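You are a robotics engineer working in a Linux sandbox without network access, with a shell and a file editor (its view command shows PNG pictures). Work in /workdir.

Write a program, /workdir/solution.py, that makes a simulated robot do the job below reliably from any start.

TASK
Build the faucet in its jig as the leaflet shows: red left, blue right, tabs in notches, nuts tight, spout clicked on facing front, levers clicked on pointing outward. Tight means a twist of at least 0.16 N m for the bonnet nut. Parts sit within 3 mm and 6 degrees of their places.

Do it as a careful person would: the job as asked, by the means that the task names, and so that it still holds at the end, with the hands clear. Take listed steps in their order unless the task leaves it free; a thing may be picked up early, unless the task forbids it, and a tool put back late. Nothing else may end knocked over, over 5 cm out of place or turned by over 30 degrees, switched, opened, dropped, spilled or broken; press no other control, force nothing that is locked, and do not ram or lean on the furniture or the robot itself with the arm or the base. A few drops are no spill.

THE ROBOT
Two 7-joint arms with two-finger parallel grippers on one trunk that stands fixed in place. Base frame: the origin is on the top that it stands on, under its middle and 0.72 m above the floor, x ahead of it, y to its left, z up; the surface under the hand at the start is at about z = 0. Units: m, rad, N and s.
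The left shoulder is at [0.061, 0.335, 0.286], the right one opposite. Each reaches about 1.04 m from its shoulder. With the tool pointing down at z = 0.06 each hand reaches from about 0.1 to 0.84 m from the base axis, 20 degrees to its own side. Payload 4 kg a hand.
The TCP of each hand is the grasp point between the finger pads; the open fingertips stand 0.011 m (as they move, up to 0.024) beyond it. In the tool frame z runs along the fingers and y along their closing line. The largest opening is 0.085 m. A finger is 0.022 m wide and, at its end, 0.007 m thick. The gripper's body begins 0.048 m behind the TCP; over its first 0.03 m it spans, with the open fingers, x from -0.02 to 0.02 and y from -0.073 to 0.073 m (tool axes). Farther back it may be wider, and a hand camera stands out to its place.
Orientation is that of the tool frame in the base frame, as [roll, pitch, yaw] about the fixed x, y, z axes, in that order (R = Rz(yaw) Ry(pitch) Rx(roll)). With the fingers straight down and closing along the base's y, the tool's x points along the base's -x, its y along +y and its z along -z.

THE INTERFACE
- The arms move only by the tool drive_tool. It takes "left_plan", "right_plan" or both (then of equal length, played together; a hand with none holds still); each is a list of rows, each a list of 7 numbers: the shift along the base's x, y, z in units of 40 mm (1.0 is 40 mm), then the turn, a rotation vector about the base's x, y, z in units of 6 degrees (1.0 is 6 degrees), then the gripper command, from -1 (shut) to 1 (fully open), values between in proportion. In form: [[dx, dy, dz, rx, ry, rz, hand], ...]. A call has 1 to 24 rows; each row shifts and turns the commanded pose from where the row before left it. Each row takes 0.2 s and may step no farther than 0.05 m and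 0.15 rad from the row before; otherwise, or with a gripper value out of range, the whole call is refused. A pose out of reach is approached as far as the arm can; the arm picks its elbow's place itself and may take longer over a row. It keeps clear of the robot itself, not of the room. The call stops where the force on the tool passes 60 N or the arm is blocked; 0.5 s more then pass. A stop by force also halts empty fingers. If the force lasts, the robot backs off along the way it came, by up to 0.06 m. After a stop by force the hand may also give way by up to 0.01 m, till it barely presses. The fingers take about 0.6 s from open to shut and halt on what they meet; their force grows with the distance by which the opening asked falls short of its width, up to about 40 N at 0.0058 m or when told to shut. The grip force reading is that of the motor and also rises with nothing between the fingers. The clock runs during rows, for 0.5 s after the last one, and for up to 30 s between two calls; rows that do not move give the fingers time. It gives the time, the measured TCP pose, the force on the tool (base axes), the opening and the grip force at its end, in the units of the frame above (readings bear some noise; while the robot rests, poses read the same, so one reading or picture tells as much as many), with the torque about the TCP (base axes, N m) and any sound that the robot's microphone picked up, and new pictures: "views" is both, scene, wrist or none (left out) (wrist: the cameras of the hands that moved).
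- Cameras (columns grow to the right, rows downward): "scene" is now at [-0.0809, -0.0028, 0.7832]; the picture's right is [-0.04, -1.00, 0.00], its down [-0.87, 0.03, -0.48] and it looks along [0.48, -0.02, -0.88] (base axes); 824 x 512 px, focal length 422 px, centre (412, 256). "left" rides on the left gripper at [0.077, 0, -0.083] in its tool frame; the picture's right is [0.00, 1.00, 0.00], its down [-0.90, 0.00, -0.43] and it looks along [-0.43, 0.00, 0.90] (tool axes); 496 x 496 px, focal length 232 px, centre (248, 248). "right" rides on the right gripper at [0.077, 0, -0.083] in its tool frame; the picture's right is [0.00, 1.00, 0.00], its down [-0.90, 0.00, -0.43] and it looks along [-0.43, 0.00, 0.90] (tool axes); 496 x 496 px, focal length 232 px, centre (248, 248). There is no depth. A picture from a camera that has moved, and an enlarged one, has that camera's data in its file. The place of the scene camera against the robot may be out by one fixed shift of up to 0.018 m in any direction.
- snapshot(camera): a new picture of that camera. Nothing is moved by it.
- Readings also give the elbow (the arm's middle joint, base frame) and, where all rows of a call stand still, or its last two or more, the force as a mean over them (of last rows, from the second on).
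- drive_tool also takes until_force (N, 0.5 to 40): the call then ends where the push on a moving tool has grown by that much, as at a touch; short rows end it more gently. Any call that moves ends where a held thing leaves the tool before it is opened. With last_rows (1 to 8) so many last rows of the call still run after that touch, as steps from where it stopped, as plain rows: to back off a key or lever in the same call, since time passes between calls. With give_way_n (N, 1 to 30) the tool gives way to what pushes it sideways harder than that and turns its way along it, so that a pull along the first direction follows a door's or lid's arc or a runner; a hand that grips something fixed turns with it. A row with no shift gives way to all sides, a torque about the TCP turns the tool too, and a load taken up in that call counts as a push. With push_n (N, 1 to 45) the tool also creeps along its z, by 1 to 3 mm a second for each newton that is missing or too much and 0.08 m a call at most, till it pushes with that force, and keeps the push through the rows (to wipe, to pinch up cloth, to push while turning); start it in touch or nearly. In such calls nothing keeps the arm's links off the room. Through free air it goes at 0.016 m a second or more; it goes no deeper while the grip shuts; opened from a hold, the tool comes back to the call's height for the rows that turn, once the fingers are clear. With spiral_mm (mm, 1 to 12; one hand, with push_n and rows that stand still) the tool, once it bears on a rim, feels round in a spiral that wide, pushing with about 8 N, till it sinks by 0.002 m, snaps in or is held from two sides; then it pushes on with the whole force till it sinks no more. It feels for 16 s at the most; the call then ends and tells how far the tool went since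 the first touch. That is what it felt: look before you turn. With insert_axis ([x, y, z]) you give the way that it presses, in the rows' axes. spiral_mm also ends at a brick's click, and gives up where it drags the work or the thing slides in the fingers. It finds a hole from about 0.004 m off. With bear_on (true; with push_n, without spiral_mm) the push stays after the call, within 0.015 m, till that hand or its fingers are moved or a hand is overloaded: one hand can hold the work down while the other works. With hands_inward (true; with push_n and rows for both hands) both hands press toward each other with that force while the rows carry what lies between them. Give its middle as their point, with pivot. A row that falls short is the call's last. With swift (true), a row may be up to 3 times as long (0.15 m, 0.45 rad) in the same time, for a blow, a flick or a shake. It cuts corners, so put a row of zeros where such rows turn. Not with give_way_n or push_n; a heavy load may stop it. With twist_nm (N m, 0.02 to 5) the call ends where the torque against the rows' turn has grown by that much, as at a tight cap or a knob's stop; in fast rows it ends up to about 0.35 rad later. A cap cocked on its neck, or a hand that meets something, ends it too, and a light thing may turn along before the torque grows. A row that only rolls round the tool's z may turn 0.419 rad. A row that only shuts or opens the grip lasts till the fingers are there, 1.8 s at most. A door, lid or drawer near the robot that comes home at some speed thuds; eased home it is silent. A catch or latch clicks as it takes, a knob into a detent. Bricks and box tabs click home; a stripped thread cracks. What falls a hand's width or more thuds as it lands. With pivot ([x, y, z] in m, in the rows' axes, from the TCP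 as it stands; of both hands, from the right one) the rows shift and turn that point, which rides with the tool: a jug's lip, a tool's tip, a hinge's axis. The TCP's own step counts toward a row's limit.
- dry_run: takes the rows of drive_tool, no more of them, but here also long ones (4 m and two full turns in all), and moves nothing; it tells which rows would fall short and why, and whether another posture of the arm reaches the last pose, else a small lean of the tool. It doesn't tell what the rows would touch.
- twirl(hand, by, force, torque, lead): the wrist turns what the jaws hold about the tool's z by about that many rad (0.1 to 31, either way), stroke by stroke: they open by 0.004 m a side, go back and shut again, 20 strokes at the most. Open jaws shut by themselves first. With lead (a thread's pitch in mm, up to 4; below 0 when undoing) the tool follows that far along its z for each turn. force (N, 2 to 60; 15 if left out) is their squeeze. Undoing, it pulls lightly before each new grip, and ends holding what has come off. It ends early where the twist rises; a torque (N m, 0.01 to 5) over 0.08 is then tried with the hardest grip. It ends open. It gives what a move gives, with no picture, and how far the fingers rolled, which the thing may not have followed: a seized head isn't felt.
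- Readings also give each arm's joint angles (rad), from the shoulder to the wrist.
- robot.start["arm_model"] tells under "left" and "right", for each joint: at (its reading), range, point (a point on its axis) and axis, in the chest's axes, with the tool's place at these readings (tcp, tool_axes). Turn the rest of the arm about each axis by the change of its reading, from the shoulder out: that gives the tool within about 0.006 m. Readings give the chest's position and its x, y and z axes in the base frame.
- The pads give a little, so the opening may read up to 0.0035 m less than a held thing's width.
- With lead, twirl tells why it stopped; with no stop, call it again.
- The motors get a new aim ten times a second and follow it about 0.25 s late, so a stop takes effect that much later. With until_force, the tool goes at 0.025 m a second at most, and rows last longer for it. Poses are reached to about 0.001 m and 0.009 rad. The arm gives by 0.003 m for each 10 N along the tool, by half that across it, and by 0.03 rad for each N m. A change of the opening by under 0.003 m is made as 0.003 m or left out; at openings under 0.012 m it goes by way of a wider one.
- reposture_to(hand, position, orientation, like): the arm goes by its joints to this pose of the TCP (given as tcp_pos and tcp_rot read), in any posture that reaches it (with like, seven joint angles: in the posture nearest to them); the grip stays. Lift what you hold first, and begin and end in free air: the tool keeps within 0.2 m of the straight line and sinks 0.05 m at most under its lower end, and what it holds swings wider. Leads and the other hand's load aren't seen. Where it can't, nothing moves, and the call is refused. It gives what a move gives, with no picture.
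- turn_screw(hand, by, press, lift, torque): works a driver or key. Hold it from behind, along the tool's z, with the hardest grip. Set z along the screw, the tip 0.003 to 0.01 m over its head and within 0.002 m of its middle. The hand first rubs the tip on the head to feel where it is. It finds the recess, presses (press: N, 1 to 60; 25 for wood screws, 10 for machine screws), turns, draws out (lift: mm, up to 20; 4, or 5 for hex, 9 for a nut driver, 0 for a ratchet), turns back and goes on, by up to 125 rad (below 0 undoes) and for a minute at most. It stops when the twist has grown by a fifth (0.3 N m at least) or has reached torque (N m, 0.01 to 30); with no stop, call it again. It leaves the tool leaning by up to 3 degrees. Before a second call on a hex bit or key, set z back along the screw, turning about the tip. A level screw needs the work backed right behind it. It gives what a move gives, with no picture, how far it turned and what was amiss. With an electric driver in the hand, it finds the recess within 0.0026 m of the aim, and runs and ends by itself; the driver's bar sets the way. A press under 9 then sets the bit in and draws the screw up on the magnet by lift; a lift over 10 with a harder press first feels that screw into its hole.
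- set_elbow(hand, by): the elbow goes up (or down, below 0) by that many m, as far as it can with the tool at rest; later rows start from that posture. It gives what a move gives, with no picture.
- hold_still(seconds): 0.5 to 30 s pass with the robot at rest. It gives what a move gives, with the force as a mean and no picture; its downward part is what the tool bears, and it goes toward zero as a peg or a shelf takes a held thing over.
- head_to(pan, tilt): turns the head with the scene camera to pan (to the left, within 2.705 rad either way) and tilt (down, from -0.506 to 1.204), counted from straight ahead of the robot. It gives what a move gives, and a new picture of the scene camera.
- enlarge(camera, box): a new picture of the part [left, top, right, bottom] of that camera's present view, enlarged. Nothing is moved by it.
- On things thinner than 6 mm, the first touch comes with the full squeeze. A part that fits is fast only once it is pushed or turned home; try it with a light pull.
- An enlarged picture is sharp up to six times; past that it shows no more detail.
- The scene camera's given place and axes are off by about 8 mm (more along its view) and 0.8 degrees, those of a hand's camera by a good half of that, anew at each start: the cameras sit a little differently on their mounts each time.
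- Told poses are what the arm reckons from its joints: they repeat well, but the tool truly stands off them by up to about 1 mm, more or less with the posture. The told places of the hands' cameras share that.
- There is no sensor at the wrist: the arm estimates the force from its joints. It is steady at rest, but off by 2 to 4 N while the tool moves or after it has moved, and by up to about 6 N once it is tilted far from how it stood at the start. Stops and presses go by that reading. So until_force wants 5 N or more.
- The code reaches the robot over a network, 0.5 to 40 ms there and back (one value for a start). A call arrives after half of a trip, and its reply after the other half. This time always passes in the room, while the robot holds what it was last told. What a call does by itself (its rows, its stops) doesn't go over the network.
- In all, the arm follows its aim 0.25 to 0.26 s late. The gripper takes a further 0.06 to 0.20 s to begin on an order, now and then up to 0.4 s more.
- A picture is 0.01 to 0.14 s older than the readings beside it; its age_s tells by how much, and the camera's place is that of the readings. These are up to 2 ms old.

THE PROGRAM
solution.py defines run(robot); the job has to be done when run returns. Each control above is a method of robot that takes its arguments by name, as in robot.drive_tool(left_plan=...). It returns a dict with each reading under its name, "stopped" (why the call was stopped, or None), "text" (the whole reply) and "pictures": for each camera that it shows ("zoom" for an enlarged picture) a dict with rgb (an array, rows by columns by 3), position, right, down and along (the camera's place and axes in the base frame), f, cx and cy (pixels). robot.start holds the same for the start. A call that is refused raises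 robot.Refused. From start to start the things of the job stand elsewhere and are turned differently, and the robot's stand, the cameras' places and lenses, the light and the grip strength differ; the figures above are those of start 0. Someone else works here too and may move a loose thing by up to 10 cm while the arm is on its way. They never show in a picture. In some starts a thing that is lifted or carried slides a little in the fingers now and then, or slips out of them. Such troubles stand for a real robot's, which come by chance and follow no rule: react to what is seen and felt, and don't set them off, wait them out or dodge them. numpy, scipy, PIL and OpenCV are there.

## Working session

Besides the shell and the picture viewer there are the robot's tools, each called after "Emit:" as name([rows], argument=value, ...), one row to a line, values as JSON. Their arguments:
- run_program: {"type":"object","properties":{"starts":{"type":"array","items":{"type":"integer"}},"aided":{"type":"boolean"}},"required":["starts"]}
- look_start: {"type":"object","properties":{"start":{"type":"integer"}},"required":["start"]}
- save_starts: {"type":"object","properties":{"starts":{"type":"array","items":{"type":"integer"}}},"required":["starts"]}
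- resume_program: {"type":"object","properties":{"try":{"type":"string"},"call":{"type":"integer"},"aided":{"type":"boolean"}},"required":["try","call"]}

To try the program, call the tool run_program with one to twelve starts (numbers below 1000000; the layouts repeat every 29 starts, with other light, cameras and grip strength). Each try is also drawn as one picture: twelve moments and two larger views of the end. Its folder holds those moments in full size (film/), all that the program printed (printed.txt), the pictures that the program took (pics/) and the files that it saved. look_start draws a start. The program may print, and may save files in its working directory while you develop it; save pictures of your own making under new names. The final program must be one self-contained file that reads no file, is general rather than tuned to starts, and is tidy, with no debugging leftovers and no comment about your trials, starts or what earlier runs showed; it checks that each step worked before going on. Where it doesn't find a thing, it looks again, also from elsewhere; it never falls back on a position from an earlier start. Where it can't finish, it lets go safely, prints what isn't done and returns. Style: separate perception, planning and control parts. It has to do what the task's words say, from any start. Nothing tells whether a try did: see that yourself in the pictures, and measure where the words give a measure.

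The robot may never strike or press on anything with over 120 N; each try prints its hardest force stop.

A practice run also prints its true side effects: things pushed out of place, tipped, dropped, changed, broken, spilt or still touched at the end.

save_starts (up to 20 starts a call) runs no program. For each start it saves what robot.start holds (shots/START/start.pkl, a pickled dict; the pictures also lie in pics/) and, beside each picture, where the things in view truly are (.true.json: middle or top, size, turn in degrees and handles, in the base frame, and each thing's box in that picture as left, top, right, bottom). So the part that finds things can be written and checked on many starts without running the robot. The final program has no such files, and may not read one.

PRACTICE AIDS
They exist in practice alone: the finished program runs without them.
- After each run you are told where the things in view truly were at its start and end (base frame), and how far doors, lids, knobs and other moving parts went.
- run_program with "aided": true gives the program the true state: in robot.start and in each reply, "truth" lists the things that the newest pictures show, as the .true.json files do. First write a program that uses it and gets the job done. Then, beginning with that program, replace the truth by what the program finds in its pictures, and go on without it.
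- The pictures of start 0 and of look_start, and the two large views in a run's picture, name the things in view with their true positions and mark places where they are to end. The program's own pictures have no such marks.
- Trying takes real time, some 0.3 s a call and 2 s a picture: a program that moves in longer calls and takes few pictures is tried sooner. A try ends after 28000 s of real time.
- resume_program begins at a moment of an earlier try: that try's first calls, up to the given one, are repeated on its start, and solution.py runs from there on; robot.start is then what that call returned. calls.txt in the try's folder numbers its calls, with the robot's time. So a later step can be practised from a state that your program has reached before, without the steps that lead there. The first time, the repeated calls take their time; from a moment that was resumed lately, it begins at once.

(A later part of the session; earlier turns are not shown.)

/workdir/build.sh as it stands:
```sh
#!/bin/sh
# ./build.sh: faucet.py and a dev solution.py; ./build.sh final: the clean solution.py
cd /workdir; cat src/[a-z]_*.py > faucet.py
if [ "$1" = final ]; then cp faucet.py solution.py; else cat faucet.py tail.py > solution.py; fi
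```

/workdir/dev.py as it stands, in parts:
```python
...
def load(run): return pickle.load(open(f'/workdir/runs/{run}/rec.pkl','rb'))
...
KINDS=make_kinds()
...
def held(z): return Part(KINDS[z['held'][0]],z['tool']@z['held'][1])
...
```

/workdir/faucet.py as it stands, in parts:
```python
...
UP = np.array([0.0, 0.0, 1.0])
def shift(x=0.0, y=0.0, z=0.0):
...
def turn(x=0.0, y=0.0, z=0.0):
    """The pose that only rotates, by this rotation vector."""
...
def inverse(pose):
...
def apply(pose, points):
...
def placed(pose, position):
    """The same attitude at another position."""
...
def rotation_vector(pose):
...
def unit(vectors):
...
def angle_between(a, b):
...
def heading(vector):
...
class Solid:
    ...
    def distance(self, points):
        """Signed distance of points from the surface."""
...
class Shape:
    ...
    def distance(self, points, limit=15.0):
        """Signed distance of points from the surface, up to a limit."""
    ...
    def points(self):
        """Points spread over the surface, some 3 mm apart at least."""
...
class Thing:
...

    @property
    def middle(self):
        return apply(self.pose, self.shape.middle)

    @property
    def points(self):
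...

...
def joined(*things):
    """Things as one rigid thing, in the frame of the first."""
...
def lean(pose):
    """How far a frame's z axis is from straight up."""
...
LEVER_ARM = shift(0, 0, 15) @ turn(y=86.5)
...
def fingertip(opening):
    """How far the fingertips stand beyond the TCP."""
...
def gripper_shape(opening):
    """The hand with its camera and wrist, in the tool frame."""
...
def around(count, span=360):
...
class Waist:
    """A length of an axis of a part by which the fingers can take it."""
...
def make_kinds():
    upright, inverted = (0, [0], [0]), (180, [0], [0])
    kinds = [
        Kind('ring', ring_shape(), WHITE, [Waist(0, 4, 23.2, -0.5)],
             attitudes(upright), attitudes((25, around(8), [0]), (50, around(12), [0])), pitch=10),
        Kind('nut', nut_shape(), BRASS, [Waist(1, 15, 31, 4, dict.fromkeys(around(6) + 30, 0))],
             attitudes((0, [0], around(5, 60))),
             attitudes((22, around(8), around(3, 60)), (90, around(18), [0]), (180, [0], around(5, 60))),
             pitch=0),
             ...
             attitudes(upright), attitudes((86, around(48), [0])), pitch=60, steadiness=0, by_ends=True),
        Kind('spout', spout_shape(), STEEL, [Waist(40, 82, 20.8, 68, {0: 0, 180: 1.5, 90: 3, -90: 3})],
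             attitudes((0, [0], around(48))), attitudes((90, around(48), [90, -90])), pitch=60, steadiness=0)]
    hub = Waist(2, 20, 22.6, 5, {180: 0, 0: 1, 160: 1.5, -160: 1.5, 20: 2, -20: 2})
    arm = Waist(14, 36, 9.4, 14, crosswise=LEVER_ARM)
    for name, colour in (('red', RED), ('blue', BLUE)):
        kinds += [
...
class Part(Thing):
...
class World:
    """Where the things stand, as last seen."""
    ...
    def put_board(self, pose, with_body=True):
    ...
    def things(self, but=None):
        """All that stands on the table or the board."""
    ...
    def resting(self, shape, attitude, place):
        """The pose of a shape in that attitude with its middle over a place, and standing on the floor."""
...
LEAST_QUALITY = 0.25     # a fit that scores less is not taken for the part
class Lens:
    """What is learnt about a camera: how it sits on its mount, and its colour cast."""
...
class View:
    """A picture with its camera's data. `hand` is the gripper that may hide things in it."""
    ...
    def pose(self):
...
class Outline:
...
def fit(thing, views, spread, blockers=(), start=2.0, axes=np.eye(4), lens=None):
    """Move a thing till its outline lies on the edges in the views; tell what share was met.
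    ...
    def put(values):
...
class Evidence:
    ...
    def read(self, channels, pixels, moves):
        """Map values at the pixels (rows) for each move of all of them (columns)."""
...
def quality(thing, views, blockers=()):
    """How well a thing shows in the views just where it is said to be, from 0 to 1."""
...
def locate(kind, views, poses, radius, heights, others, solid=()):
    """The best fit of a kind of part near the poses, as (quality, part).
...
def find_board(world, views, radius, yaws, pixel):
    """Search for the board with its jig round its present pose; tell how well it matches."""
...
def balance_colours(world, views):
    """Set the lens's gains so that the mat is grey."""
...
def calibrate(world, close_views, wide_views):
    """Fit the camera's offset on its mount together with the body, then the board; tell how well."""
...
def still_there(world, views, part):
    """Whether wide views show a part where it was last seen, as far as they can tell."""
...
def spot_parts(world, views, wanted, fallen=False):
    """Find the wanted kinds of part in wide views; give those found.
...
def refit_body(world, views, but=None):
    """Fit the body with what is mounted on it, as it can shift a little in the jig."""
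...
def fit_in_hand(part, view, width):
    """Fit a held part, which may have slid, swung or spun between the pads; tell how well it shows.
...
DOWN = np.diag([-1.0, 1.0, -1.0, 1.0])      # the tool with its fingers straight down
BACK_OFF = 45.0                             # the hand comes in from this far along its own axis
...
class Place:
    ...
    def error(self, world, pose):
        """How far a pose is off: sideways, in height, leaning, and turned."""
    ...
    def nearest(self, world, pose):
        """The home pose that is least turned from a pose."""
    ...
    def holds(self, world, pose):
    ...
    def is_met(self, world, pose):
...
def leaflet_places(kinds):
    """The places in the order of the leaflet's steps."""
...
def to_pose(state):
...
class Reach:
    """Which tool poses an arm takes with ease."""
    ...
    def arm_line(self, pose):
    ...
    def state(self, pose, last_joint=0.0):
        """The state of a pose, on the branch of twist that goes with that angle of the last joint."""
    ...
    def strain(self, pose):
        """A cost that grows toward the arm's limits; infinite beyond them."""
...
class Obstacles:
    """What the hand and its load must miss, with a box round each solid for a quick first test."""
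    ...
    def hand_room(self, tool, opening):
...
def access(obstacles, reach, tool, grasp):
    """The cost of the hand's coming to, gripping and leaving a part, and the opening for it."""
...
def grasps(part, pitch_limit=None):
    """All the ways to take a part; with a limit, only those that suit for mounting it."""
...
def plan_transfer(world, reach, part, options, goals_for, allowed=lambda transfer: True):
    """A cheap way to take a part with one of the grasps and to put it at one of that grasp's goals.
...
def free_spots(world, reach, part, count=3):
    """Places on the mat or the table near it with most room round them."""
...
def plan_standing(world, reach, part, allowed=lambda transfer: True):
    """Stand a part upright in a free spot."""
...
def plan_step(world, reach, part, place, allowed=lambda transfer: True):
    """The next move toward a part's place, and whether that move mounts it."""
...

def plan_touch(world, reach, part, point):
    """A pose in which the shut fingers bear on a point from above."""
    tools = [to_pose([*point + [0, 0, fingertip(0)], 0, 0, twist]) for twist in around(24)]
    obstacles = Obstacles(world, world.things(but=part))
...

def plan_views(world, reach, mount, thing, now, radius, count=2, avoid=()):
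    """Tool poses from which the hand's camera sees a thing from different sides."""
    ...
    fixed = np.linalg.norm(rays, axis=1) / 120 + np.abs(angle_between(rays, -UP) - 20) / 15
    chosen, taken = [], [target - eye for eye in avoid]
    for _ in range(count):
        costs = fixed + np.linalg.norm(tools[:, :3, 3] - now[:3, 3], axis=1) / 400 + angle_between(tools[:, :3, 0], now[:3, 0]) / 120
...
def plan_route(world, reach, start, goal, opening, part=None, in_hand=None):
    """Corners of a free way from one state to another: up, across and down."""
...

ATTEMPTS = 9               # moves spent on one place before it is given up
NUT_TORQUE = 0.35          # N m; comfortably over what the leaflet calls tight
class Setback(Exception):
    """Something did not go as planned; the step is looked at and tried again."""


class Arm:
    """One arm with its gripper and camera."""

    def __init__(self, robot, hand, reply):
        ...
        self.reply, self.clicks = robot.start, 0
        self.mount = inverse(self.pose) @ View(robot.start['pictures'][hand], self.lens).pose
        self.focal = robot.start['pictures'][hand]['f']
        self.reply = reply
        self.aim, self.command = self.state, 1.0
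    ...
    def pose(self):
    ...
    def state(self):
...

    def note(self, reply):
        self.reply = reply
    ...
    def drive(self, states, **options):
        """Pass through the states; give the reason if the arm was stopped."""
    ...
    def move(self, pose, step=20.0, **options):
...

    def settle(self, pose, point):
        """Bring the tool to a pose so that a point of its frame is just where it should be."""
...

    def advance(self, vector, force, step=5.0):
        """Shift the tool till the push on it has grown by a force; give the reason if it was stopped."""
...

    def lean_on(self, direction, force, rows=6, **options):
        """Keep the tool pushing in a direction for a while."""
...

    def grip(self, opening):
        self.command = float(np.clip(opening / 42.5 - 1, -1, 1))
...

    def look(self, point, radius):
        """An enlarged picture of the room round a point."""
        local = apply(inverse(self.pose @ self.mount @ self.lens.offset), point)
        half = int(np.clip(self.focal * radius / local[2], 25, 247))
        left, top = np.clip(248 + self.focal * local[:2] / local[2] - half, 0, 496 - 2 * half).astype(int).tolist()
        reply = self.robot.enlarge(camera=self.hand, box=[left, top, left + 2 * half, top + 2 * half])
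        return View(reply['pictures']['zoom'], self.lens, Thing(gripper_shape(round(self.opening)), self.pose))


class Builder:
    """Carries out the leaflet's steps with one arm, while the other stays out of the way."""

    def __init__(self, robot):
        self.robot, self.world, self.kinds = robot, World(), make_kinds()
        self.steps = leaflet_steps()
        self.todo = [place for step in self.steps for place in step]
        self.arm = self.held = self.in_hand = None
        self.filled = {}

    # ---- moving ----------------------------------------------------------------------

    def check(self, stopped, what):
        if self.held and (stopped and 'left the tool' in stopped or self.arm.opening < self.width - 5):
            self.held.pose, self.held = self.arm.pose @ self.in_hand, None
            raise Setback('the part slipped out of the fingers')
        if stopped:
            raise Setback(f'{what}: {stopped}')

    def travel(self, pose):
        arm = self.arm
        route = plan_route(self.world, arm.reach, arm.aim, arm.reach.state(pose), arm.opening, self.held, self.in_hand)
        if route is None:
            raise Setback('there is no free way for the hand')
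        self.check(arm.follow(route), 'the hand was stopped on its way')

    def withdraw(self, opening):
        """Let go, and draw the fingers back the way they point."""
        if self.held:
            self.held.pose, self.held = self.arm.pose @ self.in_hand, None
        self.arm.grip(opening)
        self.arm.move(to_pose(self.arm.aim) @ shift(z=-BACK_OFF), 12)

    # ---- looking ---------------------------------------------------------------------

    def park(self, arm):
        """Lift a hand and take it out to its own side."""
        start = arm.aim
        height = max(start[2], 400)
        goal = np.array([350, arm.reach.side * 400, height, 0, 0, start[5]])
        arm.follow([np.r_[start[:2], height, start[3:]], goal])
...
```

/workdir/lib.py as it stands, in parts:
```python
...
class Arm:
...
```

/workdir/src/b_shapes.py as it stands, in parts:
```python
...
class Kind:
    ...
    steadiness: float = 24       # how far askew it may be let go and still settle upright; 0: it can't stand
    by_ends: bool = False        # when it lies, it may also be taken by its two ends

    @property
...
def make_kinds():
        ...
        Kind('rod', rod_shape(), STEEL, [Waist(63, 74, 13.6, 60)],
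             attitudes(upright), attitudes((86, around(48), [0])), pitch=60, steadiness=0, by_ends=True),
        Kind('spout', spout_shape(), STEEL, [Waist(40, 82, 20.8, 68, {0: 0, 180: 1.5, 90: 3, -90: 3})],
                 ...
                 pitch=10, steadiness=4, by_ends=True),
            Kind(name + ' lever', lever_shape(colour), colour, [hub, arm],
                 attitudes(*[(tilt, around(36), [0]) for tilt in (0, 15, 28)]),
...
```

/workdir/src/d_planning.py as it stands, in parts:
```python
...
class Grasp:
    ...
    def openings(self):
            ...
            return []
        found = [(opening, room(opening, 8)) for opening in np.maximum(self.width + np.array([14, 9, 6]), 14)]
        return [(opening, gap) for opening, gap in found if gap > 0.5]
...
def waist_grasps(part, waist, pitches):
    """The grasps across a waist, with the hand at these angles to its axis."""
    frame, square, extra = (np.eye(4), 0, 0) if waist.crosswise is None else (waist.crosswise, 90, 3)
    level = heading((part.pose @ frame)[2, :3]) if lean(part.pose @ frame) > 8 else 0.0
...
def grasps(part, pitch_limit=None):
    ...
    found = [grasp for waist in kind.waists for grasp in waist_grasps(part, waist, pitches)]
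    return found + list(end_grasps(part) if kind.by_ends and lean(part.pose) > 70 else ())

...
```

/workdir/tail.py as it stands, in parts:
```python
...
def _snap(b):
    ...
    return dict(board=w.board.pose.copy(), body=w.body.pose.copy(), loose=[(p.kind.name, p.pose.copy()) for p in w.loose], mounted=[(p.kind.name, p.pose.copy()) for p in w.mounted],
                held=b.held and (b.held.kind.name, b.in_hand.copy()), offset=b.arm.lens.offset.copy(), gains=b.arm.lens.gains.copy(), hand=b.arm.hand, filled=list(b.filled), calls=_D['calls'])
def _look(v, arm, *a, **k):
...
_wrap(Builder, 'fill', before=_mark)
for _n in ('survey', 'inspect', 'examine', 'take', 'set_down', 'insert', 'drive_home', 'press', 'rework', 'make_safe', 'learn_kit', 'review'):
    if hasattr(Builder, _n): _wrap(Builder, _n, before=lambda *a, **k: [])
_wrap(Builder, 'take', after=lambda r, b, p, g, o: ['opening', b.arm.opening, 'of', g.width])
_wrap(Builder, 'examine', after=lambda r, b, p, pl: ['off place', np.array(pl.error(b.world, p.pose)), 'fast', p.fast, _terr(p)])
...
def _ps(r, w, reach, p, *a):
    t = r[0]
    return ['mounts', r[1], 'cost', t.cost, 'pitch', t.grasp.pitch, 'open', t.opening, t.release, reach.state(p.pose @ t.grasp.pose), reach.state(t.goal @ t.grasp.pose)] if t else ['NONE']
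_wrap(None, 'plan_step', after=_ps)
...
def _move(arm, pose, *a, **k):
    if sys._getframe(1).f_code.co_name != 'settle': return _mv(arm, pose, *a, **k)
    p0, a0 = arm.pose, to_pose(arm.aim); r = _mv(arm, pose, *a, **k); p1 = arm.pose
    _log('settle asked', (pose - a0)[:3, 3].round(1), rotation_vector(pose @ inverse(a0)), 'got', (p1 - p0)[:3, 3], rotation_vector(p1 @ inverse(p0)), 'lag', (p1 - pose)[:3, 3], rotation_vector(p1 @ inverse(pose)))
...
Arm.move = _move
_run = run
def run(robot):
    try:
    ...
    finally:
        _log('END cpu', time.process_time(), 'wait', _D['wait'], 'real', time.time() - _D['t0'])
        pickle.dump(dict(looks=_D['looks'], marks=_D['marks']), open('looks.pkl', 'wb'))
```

```bash
cd /workdir && python3 - <<'E'
p='src/b_shapes.py';s=open(p).read()
s=s.replace('''[Waist(1, 15, 31, 4, dict.fromkeys(around(6) + 30, 0))],''','''[flats, corners],''')
s=s.replace('''    upright, inverted = (0, [0], [0]), (180, [0], [0])
''','''    upright, inverted = (0, [0], [0]), (180, [0], [0])
    flats = Waist(1, 15, 31, 4, dict.fromkeys(around(6) + 30, 0))
    corners = Waist(1, 15, 35.2, 4, dict.fromkeys(around(6), 3))
    riser = Waist(40, 82, 20.8, 68, {0: 0, 180: 1.5, **{sign * spin: 3 for sign in (1, -1) for spin in range(60, 121, 15)}})
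    hub = Waist(2, 20, 22.6, 5, {180: 0, 0: 1, 160: 1.5, -160: 1.5, 20: 2, -20: 2})
    arm = Waist(14, 36, 9.4, 14, crosswise=LEVER_ARM)
''')
s=s.replace('''[Waist(40, 82, 20.8, 68, {0: 0, 180: 1.5, 90: 3, -90: 3})],''','''[riser],''')
s=s.replace('''    hub = Waist(2, 20, 22.6, 5, {180: 0, 0: 1, 160: 1.5, -160: 1.5, 20: 2, -20: 2})
    arm = Waist(14, 36, 9.4, 14, crosswise=LEVER_ARM)
    for name''','''    for name''')
open(p,'w').write(s)

p='src/e_control.py';s=open(p).read()
s=s.replace('''ATTEMPTS = 9               # moves spent on one place before it is given up''','''ATTEMPTS = 14              # moves spent on one place before it is given up''')
s=s.replace('''    """Something did not go as planned; the step is looked at and tried again."""
''','''    """Something did not go as planned; the step is looked at and tried again."""


class Impasse(Exception):
    """The job cannot go on."""
''')
s=s.replace('''        self.mount = inverse(self.pose) @ View(robot.start['pictures'][hand], self.lens).pose
        self.focal = robot.start['pictures'][hand]['f']
''','''        self.whole_view = View(robot.start['pictures'][hand], self.lens)
        self.mount = inverse(self.pose) @ self.whole_view.pose
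''')
s=s.replace('''    def note(self, reply):''','''    @property
    def force(self):
        return np.array(self.reply[self.hand + '_ft_force'])

    def note(self, reply):''')
a=s.index('    def settle(');b=s.index('    def advance(')
s=s[:a]+'''    def settle(self, pose, point, tolerance):
        """Bring the tool to a pose so that a point of its frame is where it should be."""
        for gain in (1.0, 0.7, 0.6, 0.5):
            miss = apply(pose, point) - apply(self.pose, point)
            twist = rotation_vector(pose @ inverse(self.pose))
            twist *= np.linalg.norm(twist) > 0.7
            if np.linalg.norm(miss * [1, 1, 0.6]) < tolerance and not twist.any():
                break
            pivot = apply(self.pose, point)
            change = shift(*(pivot + gain * miss)) @ turn(*gain * twist) @ shift(*-pivot)
            stopped = self.move(change @ to_pose(self.aim))
            if stopped:
                return stopped
        return None

'''+s[b:]
a=s.index('    def lean_on(');b=s.index('    def grip(')
s=s[:a]+'''    def feel_for_hole(self):
        """Push down lightly and go round in a spiral till the held part sinks."""
        return self.drive([self.aim] * 6, push_n=8, insert_axis=[0, 0, -1], spiral_mm=3)

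    def bear_down(self, force, depth):
        """Push down ever harder, till the tool has sunk that far, something clicks, or it stays put.

        The arm gives sideways under the load, and each step makes up for that to keep the push straight.
        """
        start, idle, clicks, stalls = self.pose[:3, 3], self.force, self.clicks, 0
        for _ in range(30):
            before, push = self.pose[:3, 3], self.force - idle
            if stalls > 2 or self.clicks > clicks or start[2] - before[2] >= depth:
                break
            sideways = 0.7 * (start - before)[:2] + 0.05 * push[:2]
            if self.move(shift(*sideways, -np.clip(0.35 * (force - push[2]), -2, 4)) @ to_pose(self.aim)):
                break
            stalls += push[2] > force - 5 and before[2] - self.pose[2, 3] < 0.2
        self.move(self.pose)

'''+s[b:]
a=s.index('    def look(self');b=s.index('class Builder')
s=s[:a]+'''    def look(self, point, radius):
        """An enlarged picture of the room round a point."""
        whole, local = self.whole_view, apply(inverse(self.pose @ self.mount @ self.lens.offset), point)
        size = np.array(whole.rgb.shape[1::-1])
        half = int(np.clip(whole.focal * radius / local[2], 25, size.min() / 2 - 1))
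        corner = np.clip(whole.centre + whole.focal * local[:2] / local[2] - half, 0, size - 2 * half).astype(int)
        reply = self.robot.enlarge(camera=self.hand, box=[*corner.tolist(), *(corner + 2 * half).tolist()])
        return View(reply['pictures']['zoom'], self.lens, Thing(gripper_shape(round(self.opening)), self.pose))


'''+s[b:]
a=s.index('class Builder')
s=s[:a]+'''class Builder:
    """Carries out the leaflet's steps with one arm, while the other stays out of the way."""

    def __init__(self, robot):
        self.robot, self.world = robot, World()
        self.places = leaflet_places(make_kinds())
        self.filled = {}                 # the part on each place that is done
        self.arm = None
        self.held = self.in_hand = None  # the part between the fingers, and its pose in the tool frame
        self.width = 0.0                 # its width there
        self.failed_grips = []           # tool poses in which a part could not be taken

    # ---- moving ----------------------------------------------------------------------

    def check_hold(self, stopped):
        if self.held and ('left the tool' in (stopped or '') or self.arm.opening < self.width - 5):
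            self.world.loose.remove(self.held)
            self.held = None
            raise Setback('the part slipped out of the fingers')

    def check(self, stopped, what):
        self.check_hold(stopped)
        if stopped:
            raise Setback(f'{what}: {stopped}')

    def travel(self, pose):
        arm = self.arm
        route = plan_route(self.world, arm.reach, arm.aim, arm.reach.state(pose), arm.opening,
                           self.held, self.in_hand)
        if route is None:
            raise Setback('there is no free way for the hand')
        self.check(arm.follow(route), 'the hand was stopped on its way')

    def withdraw(self, opening):
        """Let go, and draw the fingers back the way they point."""
        if self.held:
            self.held.pose, self.held = self.arm.pose @ self.in_hand, None
        self.arm.grip(opening)
        self.arm.move(to_pose(self.arm.aim) @ shift(z=-BACK_OFF), 12)

    # ---- looking ---------------------------------------------------------------------

    def find_kit(self):
        """Find the board with the head's camera, and choose the arm that is in front of the faucet."""
        reply, arms = self.robot.start, []
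        for hand in ('left', 'right'):
            arms.append(Arm(self.robot, hand, reply))
            arms[-1].park()
            reply = arms[-1].reply
        for pan, tilt in ((0, 1.05), (0.3, 0.95), (-0.3, 0.95), (0, 1.2)):
            view = View(self.robot.head_to(pan=pan, tilt=tilt)['pictures']['scene'], Lens())
            self.world.put_board(shift(420))
            if find_board(self.world, [view], 200, around(60), 4) > 0.3:
                self.arm = arms[0] if self.world.body.pose[1, 1] < 0 else arms[1]
                return
        raise Impasse('the board is not in sight')

    def look_from(self, tool, point, radius):
        self.travel(tool)
        if self.arm.opening < 80:
            self.arm.grip(85)
        return self.arm.look(point, radius)

    def wide_views(self, round_):
        return [self.look_from(*stop) for stop in plan_sweep(self.world, self.arm.reach, self.arm.pose, round_)]

    def close_views(self, thing, radius):
        arm = self.arm
        return [self.look_from(tool, thing.middle, radius)
                for tool in plan_views(self.world, arm.reach, arm.mount, thing, arm.pose, radius)]

    def learn_kit(self):
        """Measure the board and the body with the hand's camera, and that camera's own errors."""
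        world = self.world
        for round_ in range(3):
            wide = self.wide_views(round_)
            balance_colours(world, wide)
            find_board(world, wide, 45, [-3, 0, 3], 1.5)
            close = [self.look_from(world.body.pose @ shift(z=height) @ turn(z=twist) @ DOWN,
                                    apply(world.body.pose, [0, 0, 85]), 80)
                     for twist, height in ((90, 260), (170, 200), (260, 200), (10, 200))]
            if calibrate(world, close, wide) > 0.5:
                world.loose = spot_parts(world, wide, self.missing())
                return
        raise Impasse('the faucet body could not be measured')

    def missing(self):
        """The kinds of the parts that are still needed and whose whereabouts are not known."""
        wanted = [place.kind for place in self.places if place not in self.filled]
        for part in self.world.loose:
            wanted.remove(part.kind)
        return wanted

    def survey(self, place):
        """Look for the missing parts, from elsewhere too, till they are found or one for a place is."""
        world = self.world
        for round_ in range(6):
            views = self.wide_views(round_)
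            world.loose = [part for part in world.loose if still_there(world, views, part)]
            for fallen in (False, True):
                world.loose += spot_parts(world, views, self.missing(), fallen)
            if round_ == 0 and place.kind in self.missing():
                self.look_on(place)
            if not self.missing() or round_ >= 2 and any(part.kind is place.kind for part in world.loose):
                return
            if round_ == 2:
                world.phantoms = []
        raise Impasse(f'no loose {place.kind.name} is to be seen')

    def look_on(self, place):
        """See whether a missing part has come to lie on its place."""
        part = Part(place.kind, shift(z=place.engaged) @ place.poses(self.world)[0])
        if self.inspect(part, 1.5 * LEAST_QUALITY):
            self.world.loose.append(part)

    def inspect(self, part, least=1.2 * LEAST_QUALITY):
        """Measure a loose part from close by; tell whether it is there."""
        kind, world = part.kind, self.world
        views = self.close_views(part, kind.shape.radius + 22)
        best = least, None
        for attitudes_, radius in ((kind.rests, 9), (kind.rests + kind.tumbles, 20)):
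            poses = [placed(pose, part.middle - pose[:3, :3] @ kind.shape.middle) for pose in attitudes_]
            seen = locate(kind, views, [part.pose, *poses], radius, np.arange(-12, 13, 2.4),
                          world.things(but=part), [world.fixtures, *world.mounted])
            best = seen if seen[0] > best[0] else best
            if best[0] > 0.55:
                break
        if best[1]:
            part.pose = best[1].pose
        return best[1] is not None

    def examine(self, part, place):
        """Measure the body, and a part that has been put at its place."""
        world, scene = self.world, joined(part, self.world.body)
        views = self.close_views(scene, scene.shape.radius + 4)
        refit_body(world, views, but=part)
        home = place.nearest(world, part.pose)
        spins = (-14, -7, 0, 7, 14) if place.period else around(5, 60) if place.finish == 'screw' else (0,)
        share, seen = locate(part.kind, views, [home @ turn(z=spin) for spin in spins], 4,
                             np.arange(0, place.entry + 4, 1.5), world.things(but=part))
        if share < LEAST_QUALITY:
            raise Setback('the part is not to be seen at its place')
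        part.pose = seen.pose

    def look_in_hand(self):
        """Measure how the held part sits between the fingers."""
        arm, part = self.arm, self.held
        part.pose = arm.pose @ self.in_hand
        view = arm.look(apply(part.pose, part.shape.middle * [0.3, 0, 1]), min(part.shape.radius, 48) + 16)
        if fit_in_hand(part, view, self.width) > LEAST_QUALITY:
            self.in_hand = inverse(arm.pose) @ part.pose

    # ---- handling --------------------------------------------------------------------

    def is_possible(self, part, transfer):
        """Whether the arm gets through a transfer, with a grip that has not failed before."""
        first, last = part.pose @ transfer.grasp.pose, transfer.goal @ transfer.grasp.pose
        for tool in self.failed_grips:
            change = inverse(tool) @ first
            if np.linalg.norm(change[:3, 3]) < 6 and np.linalg.norm(rotation_vector(change)) < 12:
                return False
        return self.arm.can_follow([first @ shift(z=-BACK_OFF), first, shift(z=60) @ first,
                                    shift(z=60) @ last, last, last @ shift(z=-BACK_OFF)])

    def take(self, part, transfer):
        """Grip a part, after a last look at it from just above."""
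        arm, grasp, before, others = self.arm, transfer.grasp, part.pose, self.world.things(but=part)
        self.failed_grips.append(part.pose @ grasp.pose)
        arm.grip(transfer.opening)
        self.travel(part.pose @ grasp.pose @ shift(z=-BACK_OFF))
        view = arm.look(part.middle, min(part.shape.radius, 60) + 14)
        fit(part, [view], [1, 1, 0.3, 0.5, 0.5, 1.5], others, start=1.5)
        if quality(part, [view], others) < 0.8 * LEAST_QUALITY or np.linalg.norm((part.pose - before)[:3, 3]) > 3.5:
            part.pose = before
            raise Setback('the part is no longer where it was')
        tool, tips = part.pose @ grasp.pose, [0, 0, fingertip(grasp.width)]
        self.check(arm.settle(tool @ shift(z=-BACK_OFF), tips, 1.0), 'the hand was stopped above the part')
        stopped = arm.advance(BACK_OFF * tool[:3, 2], 9)
        if stopped and np.linalg.norm(arm.pose[:3, 3] - tool[:3, 3]) > 2.5:
            arm.move(tool @ shift(z=-BACK_OFF), 12)
            raise Setback('the fingers met something on their way to the part')
        arm.settle(tool, tips, 0.8)
        arm.grip(0)
        if not grasp.width - 4 < arm.opening < grasp.width + 2:
            self.withdraw(transfer.opening)
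            raise Setback('the fingers did not close on the part')
        self.failed_grips.pop()
        self.held, self.width = part, grasp.width
        self.in_hand = shift(*(inverse(arm.pose) @ tool)[:3, 3] * [1, 0, 1]) @ inverse(grasp.pose)

    def lift(self, height):
        start = to_pose(self.arm.aim)
        for rise, step in ((min(height, 12), 4), (height, 12)):
            self.check(self.arm.move(shift(z=rise) @ start, step), 'the part could not be lifted')

    def hold_at(self, pose):
        """Bring the held part to a pose."""
        stopped = self.arm.settle(pose @ inverse(self.in_hand), self.in_hand[:3, 3], 0.55)
        self.check(stopped, 'the part was stopped')

    def set_down(self, goal, release):
        """Put the held part down in a free spot."""
        part = self.held
        self.travel(shift(z=25) @ goal @ inverse(self.in_hand))
        self.look_in_hand()
        self.hold_at(shift(z=8) @ goal)
        self.check_hold(self.arm.advance([0, 0, -9.5], 5, step=2))
        self.withdraw(release)
        part.staged = True

    def height_over(self, place):
        return place.error(self.world, self.arm.pose @ self.in_hand)[1]

    def push_on(self, place):
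        """Lower the held part on to its place till it meets resistance."""
        self.check_hold(self.arm.advance([0, 0, -self.height_over(place) - 2], 6, step=4))

    def insert(self, place, goal):
        """Put the held part on its place, feeling for the way if it lands on a rim."""
        self.travel(shift(z=place.entry + 12) @ goal @ inverse(self.in_hand))
        self.look_in_hand()
        for attempt in range(4):
            self.hold_at(shift(z=place.entry + 4) @ place.nearest(self.world, self.arm.pose @ self.in_hand))
            self.push_on(place)
            if self.height_over(place) > place.engaged:
                self.look_in_hand()
            if self.height_over(place) > place.engaged and attempt > 0:
                self.arm.feel_for_hole()
                self.push_on(place)
            if self.height_over(place) <= place.engaged:
                return
            self.lift(place.entry + 5 - self.height_over(place))
        raise Setback('the part does not go on to its place')

    def screw_tight(self):
        """Turn the held nut till the twist rises; tell whether it did."""
        for _ in range(4):
            stopped = self.arm.twirl(by=31, force=15, torque=NUT_TORQUE, lead=1.5)
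            if stopped:
                return 'rose to the torque' in stopped
        return False

    def drive_home(self, place, release):
        """Push or screw the held part home, and let go of it.

        Under a hard push a part slides between the pads, till the fingertips or the palm bear on it.
        """
        arm, part = self.arm, self.held
        if place.finish == 'screw':
            part.fast = self.screw_tight()
            self.in_hand = inverse(arm.pose) @ place.nearest(self.world, part.pose)
        elif place.push and angle_between(arm.pose[:3, 2], -UP) < 15:
            arm.bear_down(place.push, self.height_over(place) + (12 if place.finish == 'click' else 2))
        self.withdraw(release)

    def press(self, part, place):
        """Press a part on with the shut fingertips, till it clicks."""
        arm = self.arm
        tool = plan_touch(self.world, arm.reach, part)
        arm.grip(0)
        self.travel(shift(z=15) @ tool)
        arm.settle(shift(z=6) @ tool, [0, 0, fingertip(0)], 0.8)
        arm.advance([0, 0, -10], 6, step=3)
        arm.bear_down(50, place.engaged + 3)
        arm.move(shift(z=25) @ tool, 10)

    def rework(self, part, place):
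        """Take hold of a part that is on its place, turn it right and drive it home."""
        goal = place.nearest(self.world, part.pose)
        transfer = plan_transfer(self.world, self.arm.reach, part, grasps(part, 0), lambda grasp: [(0, goal)],
                                 functools.partial(self.is_possible, part))
        if transfer is None:
            self.failed_grips = []
            raise Setback('the fingers cannot get at the part')
        self.take(part, transfer)
        self.hold_at(shift(z=max(self.height_over(place), 0) + 0.5) @ goal)
        self.push_on(place)
        self.drive_home(place, transfer.release)

    def make_room(self, part):
        """Move the loose part that is nearest to another one out of its way."""
        world = self.world
        gaps = {other: other.distance(part.points, 70.0).min() for other in world.loose
                if other is not part and other.kind.steadiness and not other.staged}
        other = min(gaps, key=gaps.get, default=None)
        if other and gaps[other] < 70 and self.inspect(other):
            transfer = plan_standing(world, self.arm.reach, other, functools.partial(self.is_possible, other))
            other.staged = True
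            if transfer:
                self.take(other, transfer)
                self.lift(BACK_OFF)
                self.set_down(transfer.goal, transfer.release)

    # ---- the steps -------------------------------------------------------------------

    def fetch(self, place):
        """Move a loose part one move nearer to a place; give the part if it is on that place now."""
        world = self.world
        if place.kind in self.missing():
            self.survey(place)
        home = apply(world.body.pose, place.home[:3, 3])
        part = min((part for part in world.loose if part.kind is place.kind),
                   key=lambda part: np.linalg.norm(part.middle - home) / (1 + 3 * part.staged))
        if not self.inspect(part):
            world.loose.remove(part)
            world.phantoms.append(part)
            raise Setback('the part is not where it was expected')
        if place.holds(world, part.pose):
            return part
        transfer, mounts = plan_step(world, self.arm.reach, part, place, functools.partial(self.is_possible, part))
        if transfer is None:
            self.failed_grips = []
            self.make_room(part)
            raise Setback('the fingers cannot get at the part')
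        self.take(part, transfer)
        part.fast = False
        self.lift(BACK_OFF)
        if not mounts:
            self.set_down(transfer.goal, transfer.release)
            return None
        self.insert(place, transfer.goal)
        self.drive_home(place, transfer.release)
        return part

    def fill(self, place):
        """Get a part home at a place, and see that it is."""
        world, part = self.world, None
        for _ in range(ATTEMPTS):
            clicks = self.arm.clicks
            try:
                if part is None:
                    part = self.fetch(place)
                elif place.finish == 'click' and not place.push and abs(place.error(world, part.pose)[3]) < 4:
                    self.press(part, place)
                else:
                    self.rework(part, place)
                if part is None:
                    continue
                part.fast |= place.finish == 'click' and self.arm.clicks > clicks
                self.examine(part, place)
                if not place.holds(world, part.pose):
                    part = None
                elif place.is_met(world, part.pose) and (part.fast or place.finish in ('', 'press')):
                    world.loose.remove(part)
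                    world.mounted.append(part)
                    part.pose, self.filled[place] = place.nearest(world, part.pose), part
                    return
            except (Setback, self.robot.Refused) as setback:
                print(f'{place.name}: {setback}')
                self.make_safe()
                part = None
        raise Impasse(f'the {place.name} could not be fitted')

    def make_safe(self):
        """Put down what the hand holds, and get the hand into free air."""
        arm, world, part = self.arm, self.world, self.held
        if part:
            part.pose = arm.pose @ self.in_hand
            goal = world.resting(part.shape, placed(part.pose, 0), free_spots(world, arm.reach, part)[0])
            try:
                self.lift(30)
                self.set_down(goal, self.width + 12)
            except Setback:
                if self.held:
                    arm.advance([0, 0, -arm.pose[2, 3]], 6)
                    self.withdraw(self.width + 8)
        elif min(Obstacles(world, world.things()).hand_room(arm.pose, arm.opening)) < Obstacles.AMPLE:
            arm.move(to_pose(arm.aim) @ shift(z=-BACK_OFF), 12)

    def build(self):
        self.find_kit()
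        self.learn_kit()
        if self.missing():
            self.survey(self.places[0])
        for place in self.places:
            self.fill(place)

    def finish(self):
        """Take the hand clear, and tell what is not done."""
        if self.arm:
            self.make_safe()
            self.arm.park()
        left = [place.name for place in self.places if place not in self.filled]
        print('Not fitted: ' + ', '.join(left) if left else 'The faucet is built.')


def run(robot):
    builder = Builder(robot)
    try:
        builder.build()
    except (Impasse, Setback, robot.Refused) as trouble:
        print(f'Giving up: {trouble}')
    builder.finish()
'''
s=s.replace('''    def settle(self''','''    def park(self):
        """Lift the hand and take it out to its own side."""
        height = max(self.aim[2], 400)
        self.follow([np.r_[self.aim[:2], height, self.aim[3:]],
                     np.array([350, self.reach.side * 400, height, 0, 0, self.aim[5]])])

    def settle(self''')
open(p,'w').write(s)

p='src/d_planning.py';s=open(p).read()
s=s.replace('''def plan_touch(world, reach, part, point):
    """A pose in which the shut fingers bear on a point from above."""
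    tools = [to_pose([*point + [0, 0, fingertip(0)], 0, 0, twist]) for twist in around(24)]''','''def plan_touch(world, reach, part):
    """A pose in which the shut fingers bear on the top of a part's axis."""
    on_axis = part.shape.points[np.hypot(*part.shape.points[:, :2].T) < 3]
    top = apply(part.pose, on_axis[:, 2].max() * UP)
    tools = [to_pose([*top + fingertip(0) * UP, 0, 0, twist]) for twist in around(24)]''')
s=s.replace('''def plan_views(world, reach, mount, thing, now, radius, count=2, avoid=()):''','''def plan_sweep(world, reach, now, round_):
    """Tool poses, aims and radii for pictures of the board and the table round it; each round stands elsewhere."""
    board, stops = world.board.pose, []
    forward, sideways, radius = ((0, 0, 225), (-110, 25, 260), (60, -25, 260))[round_ % 3]
    for x, aim in ((-230, -255), (-140, -195), (-45, -70), (45, 70), (140, 195), (230, 255)):
        tool = board @ shift(x + sideways, forward - 55, 310) @ turn(z=90) @ DOWN
        while reach.strain(tool) == np.inf and tool[2, 3] > 150:
            tool[:3, 3] += 8 * unit(np.r_[reach.shoulder[0] + 300, reach.shoulder[1] / 2, 100] - tool[:3, 3])
        stops.append((tool, apply(board, [aim, forward - 75, 0]), radius))
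    return sorted(stops, key=lambda stop: stop[1][0], reverse=bool(now[0, 3] > board[0, 3]))


def plan_views(world, reach, mount, thing, now, radius):''')
s=s.replace('''    chosen, taken = [], [target - eye for eye in avoid]
    for _ in range(count):''','''    chosen, taken = [], []
    for _ in range(2):''')
open(p,'w').write(s)

p='tail.py';s=open(p).read()
s=s.replace("filled=list(b.filled)","filled=[p.name for p in b.filled]")
s=s.replace("lambda r, b, p, g, o: ['opening', b.arm.opening, 'of', g.width]","lambda r, b, p, t: ['opening', b.arm.opening, 'of', t.grasp.width]")
s=s.replace("'pitch', t.grasp.pitch,","'w', t.grasp.width, 'lean', lean(t.goal),")
s=s.replace("'learn_kit', 'review')","'learn_kit', 'review', 'make_room', 'look_on')")
s=s.replace("    if sys._getframe(1).f_code.co_name != 'settle': return _mv(arm, pose, *a, **k)\n","""    if sys._getframe(1).f_code.co_name == 'bear_down':
        r = _mv(arm, pose, *a, **k); _log('bear aim', arm.aim[:3], 'at', arm.pose[:3, 3], 'F', arm.force, r or ''); return r
    if sys._getframe(1).f_code.co_name != 'settle': return _mv(arm, pose, *a, **k)
""")
s=s.replace("        _log('END cpu'","        import resource; _log('RSS', resource.getrusage(0).ru_maxrss // 1024)\n        _log('END cpu'")
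s=s.replace("_run = run\n","""_ch = Builder.check_hold
def _check_hold(b, stopped):
    try: _ch(b, stopped)
    except Setback: _log('SLIP at', b.arm.state, 'in', [f.name for f in traceback.extract_stack() if f.name != 'g'][-5:-1]); raise
Builder.check_hold = _check_hold
_run = run
""")
open(p,'w').write(s)
E
./build.sh; python3 -m pyflakes faucet.py 2>/dev/null; python3 -c "import faucet"; cat > t_dbg.py <<'E'
from t_plan import *
s=1;st=pickle.load(open(f'shots/{s}/start.pkl','rb'));reach=Reach(st,'left')
def world_at(name):
    w=layout(s)
    for pl in leaflet_places(KINDS):
        c=[p for p in w.loose if p.kind is pl.kind][0]
        if pl.name==name: return w,c,pl
        c.pose=w.body.pose@pl.home;w.loose.remove(c);w.mounted.append(c)
w,part,place=world_at('left lever')
for sg in (85,-85):
  part.pose=w.resting(part.shape,turn(z=-150)@turn(y=90)@turn(z=sg),[128,73,0])
  ob=Obstacles(w,w.things(but=part));print(part.pose,min(o.distance(part.points).min() for o in w.things(but=part)))
  for g in grasps(part):
    t=part.pose@g.pose
    if g.openings and ob.hand_room(t,g.width)[1]>.6 and g.cost<4.6:print(g.width,round(g.cost,1),reach.state(t).round(),np.round([np.linalg.norm(reach.arm_line(t)),reach.strain(t),*ob.hand_room(t,g.width)],1),access(ob,reach,t,g))
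E
OPENBLAS_NUM_THREADS=1 python3 t_dbg.py | cut -c1-150 | head -70; ls hook.py
```

```text
[[  0.5    0.04  -0.87 126.45]
 [ -0.86  -0.08  -0.5   99.79]
 [ -0.09   1.     0.    23.17]
 [  0.     0.     0.     1.  ]] 4.599999904632568
9.4 4.3 [127.  65.  39.  18.   9. 116.] [385.5   0.  -21.5   1.1] (inf, None)
9.4 4.6 [127.  64.  42.  18.   9. 116.] [386.6   0.  -19.1   3.4] (inf, None)
9.4 4.6 [123.  62.  41.  25.  -4. 118.] [405.7   0.1 -24.8   0.6] (inf, None)
9.4 4.6 [132.  67.  41.  11.  22. 115.] [380.6   0.   -2.4   0.6] (inf, None)
9.4 4.6 [127.  77.  42. -16.   8. 299.] [214.6   inf  -2.    2.4] (inf, None)
9.4 4.3 [123.  74.  40.  -9.  -4. -64.] [224.9   inf  -2.8   2.7] (inf, None)
9.4 4.6 [122.  74.  43.  -9.  -4. -64.] [225.2   inf  -2.6   5.2] (inf, None)
9.4 4.6 [117.  72.  42.  -3. -18. -66.] [256.6   1.7  -1.2   2.4] (inf, None)
9.4 3.4 [125.  70.  38.   4.   2. 116.] [306.2   0.  -13.5   1.2] (inf, None)
9.4 3.7 [125.  69.  40.   4.   2. 116.] [306.9   0.  -11.3   3.6] (inf, None)
9.4 4.0 [125.  69.  43.   4.   2. 116.] [307.7   0.   -8.9   6.1] (inf, None)
9.4 3.7 [120.  67.  40.  11. -11. 116.] [331.3   0.1 -31.    0.8] (inf, None)
9.4 4.0 [120.  67.  42.  11. -11. 116.] [332.2   0.1 -31.    3.2] (inf, None)
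9.4 4.0 [115.  65.  40.  17. -25. 115.] [368.5   0.1 -31.    0.7] (inf, None)
9.4 4.0 [135.  74.  40.  -9.  29. 118.] [310.2   0.   -2.8   0.7] (inf, None)
9.4 3.7 [129.  72.  40.  -2.  16. 117.] [299.1   0.   -2.    0.8] (inf, None)
9.4 4.0 [130.  72.  42.  -2.  16. 117.] [299.7   0.   -2.2   3.2] (inf, None)
9.4 4.0 [135.  74.  40.  -9.  29. 298.] [310.2   inf  -2.8   0.7] (inf, None)
9.4 3.7 [129.  72.  40.  -2.  16. 297.] [299.1   inf  -2.    0.8] (inf, None)
9.4 4.0 [130.  72.  42.  -2.  16. 297.] [299.7   inf  -2.2   3.2] (inf, None)
9.4 3.4 [125.  70.  38.   4.   2. -64.] [306.2   inf -13.5   1.2] (inf, None)
9.4 3.7 [125.  69.  40.   4.   2. -64.] [306.9   inf -11.3   3.6] (inf, None)
9.4 4.0 [125.  69.  43.   4.   2. -64.] [307.7   inf  -8.9   6.1] (inf, None)
9.4 3.7 [120.  67.  40.  11. -11. -64.] [331.3   2.1 -31.    0.8] (inf, None)
9.4 4.0 [120.  67.  42.  11. -11. -64.] [332.2   2.1 -31.    3.2] (inf, None)
9.4 4.0 [115.  65.  40.  17. -25. -65.] [368.5   1.4 -31.    0.7] (inf, None)
9.4 4.3 [123.  74.  40.  -9.  -4. 116.] [224.9   inf  -2.8   2.7] (inf, None)
9.4 4.6 [122.  74.  43.  -9.  -4. 116.] [225.2   inf  -2.6   5.2] (inf, None)
9.4 4.6 [117.  72.  42.  -3. -18. 114.] [256.6   0.1 -13.5   2.4] (inf, None)
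9.4 4.6 [127.  77.  42. -16.   8. 119.] [214.6   inf  -2.    2.4] (inf, None)
9.4 4.6 [132.  67.  41.  11.  22. 295.] [380.6   inf  -2.4   0.6] (inf, None)
9.4 4.3 [127.  65.  39.  18.   9. -64.] [385.5   inf -21.5   1.1] (inf, None)
9.4 4.6 [127.  64.  42.  18.   9. -64.] [386.6   inf -19.1   3.4] (inf, None)
9.4 4.6 [123.  62.  41.  25.  -4. -62.] [405.7   2.3 -24.8   0.6] (inf, None)
[[ -0.5    0.04  -0.87 150.43]
 [  0.86  -0.08  -0.5   58.26]
 [ -0.09  -1.     0.    23.19]
 [  0.     0.     0.     1.  ]] 4.599999904632568
9.4 4.3 [121.  76.  39. -17. -11. -56.] [176.7   inf  -2.6   1.1] (inf, None)
9.4 4.6 [120.  77.  42. -17. -11. -56.] [176.6   inf  -2.    3.5] (inf, None)
9.4 4.6 [125.  80.  41. -25.   1. -55.] [149.    inf  -2.4   0.7] (inf, None)
9.4 4.6 [116.  74.  41.  -9. -23. -58.] [229.4   inf  -0.4   0.7] (inf, None)
9.4 4.6 [122.  64.  42.  17.  -6. 126.] [364.    0.1 -24.6   2.4] (inf, None)
9.4 4.3 [126.  68.  40.   8.   6. 124.] [332.4   0.  -15.4   2.8] (inf, None)
9.4 4.6 [126.  68.  43.   8.   6. 124.] [333.2   0.  -13.7   5.2] (inf, None)
9.4 4.6 [131.  70.  42.   1.  18. 121.] [319.5   0.   -2.    2.4] (inf, None)
9.4 3.4 [123.  72.  38.  -4.  -3. -56.] [253.4   inf  -7.5   1.2] (inf, None)
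9.4 3.7 [123.  72.  41.  -4.  -3. -56.] [253.8   inf  -7.3   3.7] (inf, None)
9.4 4.0 [123.  72.  43.  -4.  -3. -56.] [254.3   inf  -5.5   6.2] (inf, None)
9.4 3.7 [128.  75.  40. -12.  10. -57.] [235.    inf  -2.    0.9] (inf, None)
9.4 4.0 [128.  75.  42. -12.  10. -57.] [235.3   inf  -2.4   3.3] (inf, None)
9.4 4.0 [132.  78.  40. -20.  23. 302.] [244.2   inf  -2.8   0.7] (inf, None)
9.4 4.0 [114.  66.  40.  13. -28. -55.] [347.1   0.6 -31.    0.7] (inf, None)
9.4 3.7 [119.  69.  40.   4. -15. -56.] [294.1   1.3 -31.    0.9] (inf, None)
9.4 4.0 [118.  69.  42.   4. -15. -56.] [294.7   1.3 -31.    3.3] (inf, None)
9.4 4.0 [114.  66.  40.  13. -28. 125.] [347.1   0.1 -31.    0.7] (inf, None)
9.4 3.7 [119.  69.  40.   4. -15. 124.] [294.1   0.1 -31.    0.9] (inf, None)
9.4 4.0 [118.  69.  42.   4. -15. 124.] [294.7   0.1 -31.    3.3] (inf, None)
9.4 3.4 [123.  72.  38.  -4.  -3. 124.] [253.4   inf  -7.5   1.2] (inf, None)
9.4 3.7 [123.  72.  41.  -4.  -3. 124.] [253.8   inf  -7.3   3.7] (inf, None)
9.4 4.0 [123.  72.  43.  -4.  -3. 124.] [254.3   inf  -5.5   6.2] (inf, None)
9.4 3.7 [128.  75.  40. -12.  10. 123.] [235.    inf  -2.    0.9] (inf, None)
9.4 4.0 [128.  75.  42. -12.  10. 123.] [235.3   inf  -2.4   3.3] (inf, None)
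9.4 4.0 [132.  78.  40. -20.  23. 122.] [244.2   inf  -2.8   0.7] (inf, None)
9.4 4.3 [126.  68.  40.   8.   6. -56.] [332.4   inf -15.4   2.8] (inf, None)
9.4 4.6 [126.  68.  43.   8.   6. -56.] [333.2   inf -13.7   5.2] (inf, None)ls: cannot access 'hook.py': No such file or directory
```

```bash
cd /workdir && python3 - <<'E'
p='src/b_shapes.py';s=open(p).read()
s=s.replace("    by_ends: bool = False        # when it lies, it may also be taken by its two ends\n","")
s=s.replace(", by_ends=True","")
s=s.replace("    arm = Waist(14, 36, 9.4, 14, crosswise=LEVER_ARM)\n","    arm = [Waist(low, low + 22, width, low, crosswise=LEVER_ARM) for low, width in ((14, 9.4), (26, 10.6), (37, 11.4))]\n")
s=s.replace("[hub, arm]","[hub, *arm]")
open(p,'w').write(s)
p='src/d_planning.py';s=open(p).read()
s=s.replace("list(end_grasps(part) if kind.by_ends and lean(part.pose) > 70 else ())","list(end_grasps(part) if 70 < lean(part.pose) < 110 and part.shape.high[2] < 80 else ())")
s=s.replace("(waist.crosswise, 90, 3)","(waist.crosswise, 90, 2 + waist.low / 14)")
s=s.replace("np.maximum(self.width + np.array([14, 9, 6]), 14)]","np.clip(self.width + np.array([14, 9, 6]), 14, 85)]")
open(p,'w').write(s)
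E
./build.sh; OPENBLAS_NUM_THREADS=1 python3 - <<'E'
import sys;sys.argv=['x']
from t_plan import *
w=layout(0);part=[p for p in w.loose if p.kind.name=='blue cartridge'][0];np.save('t/cart0.npy',part.pose);print(part.pose)
E
cat > hook.py <<'E'
if os.getcwd().endswith('start0') or np.allclose(robot.start['left_tcp_pos'], [0.3602, 0.1083, 0.3587], atol=2e-4):
    def _run(robot):
        b = Builder(robot); b.find_kit(); arm = b.arm; w = b.world
        part = Part(make_kinds()['blue cartridge'], np.load('/workdir/t/cart0.npy'))
        ob = Obstacles(w, w.things()); _log(robot.start['arm_model'][arm.hand]['range'])
        b.travel(shift(200, -150, 250) @ turn(z=-90) @ DOWN)
        n = 0
        for g in sorted(grasps(part), key=lambda g: g.cost):
            t = part.pose @ g.pose; room = ob.hand_room(t, g.width + 6)
            if not g.openings or room[1] < 0.6 or room[0] < -14: continue
            n += 1
            if n > 150: break
            line = arm.reach.arm_line(t); st = arm.reach.state(t)
            _log('G', g.width, g.cost, st, 'span', np.linalg.norm(line), 'roll', st[5] - heading(line) - arm.reach.side * 180, 'room', room[0], 'strain', arm.reach.strain(t))
            arm.can_follow([t @ shift(z=-45), t])
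E
(while true; do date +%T; free -m | sed -n 2p; ps -eo rss,pcpu,etime,cmd --sort=-rss | head -9 | cut -c1-110; sleep 120; done > t/mon.txt 2>&1 &) ; sleep 1; cat t/mon.txt
```

```text
[[ -0.     0.    -1.    43.38]
 [ -0.98  -0.2    0.   -81.21]
 [ -0.2    0.98   0.     7.44]
 [  0.     0.     0.     1.  ]]
23:59:13
Mem:            3984         312        3632          13         261        3672
  RSS %CPU     ELAPSED CMD
13260  0.1    13:10:37 /process_api --firecracker-init --addr 0.0.0.0:2024 --max-ws-buffer-size 32768 --block-
 5484  0.0    13:09:59 bash /dev/fd/3
 3988  0.0       00:00 ps -eo rss,pcpu,etime,cmd --sort=-rss
 3716  0.0       00:00 bash /dev/fd/3
 3452  0.0       00:00 sleep 1
 3292  0.0       00:00 bash /dev/fd/3
 3240  0.0       00:00 cut -c1-110
```

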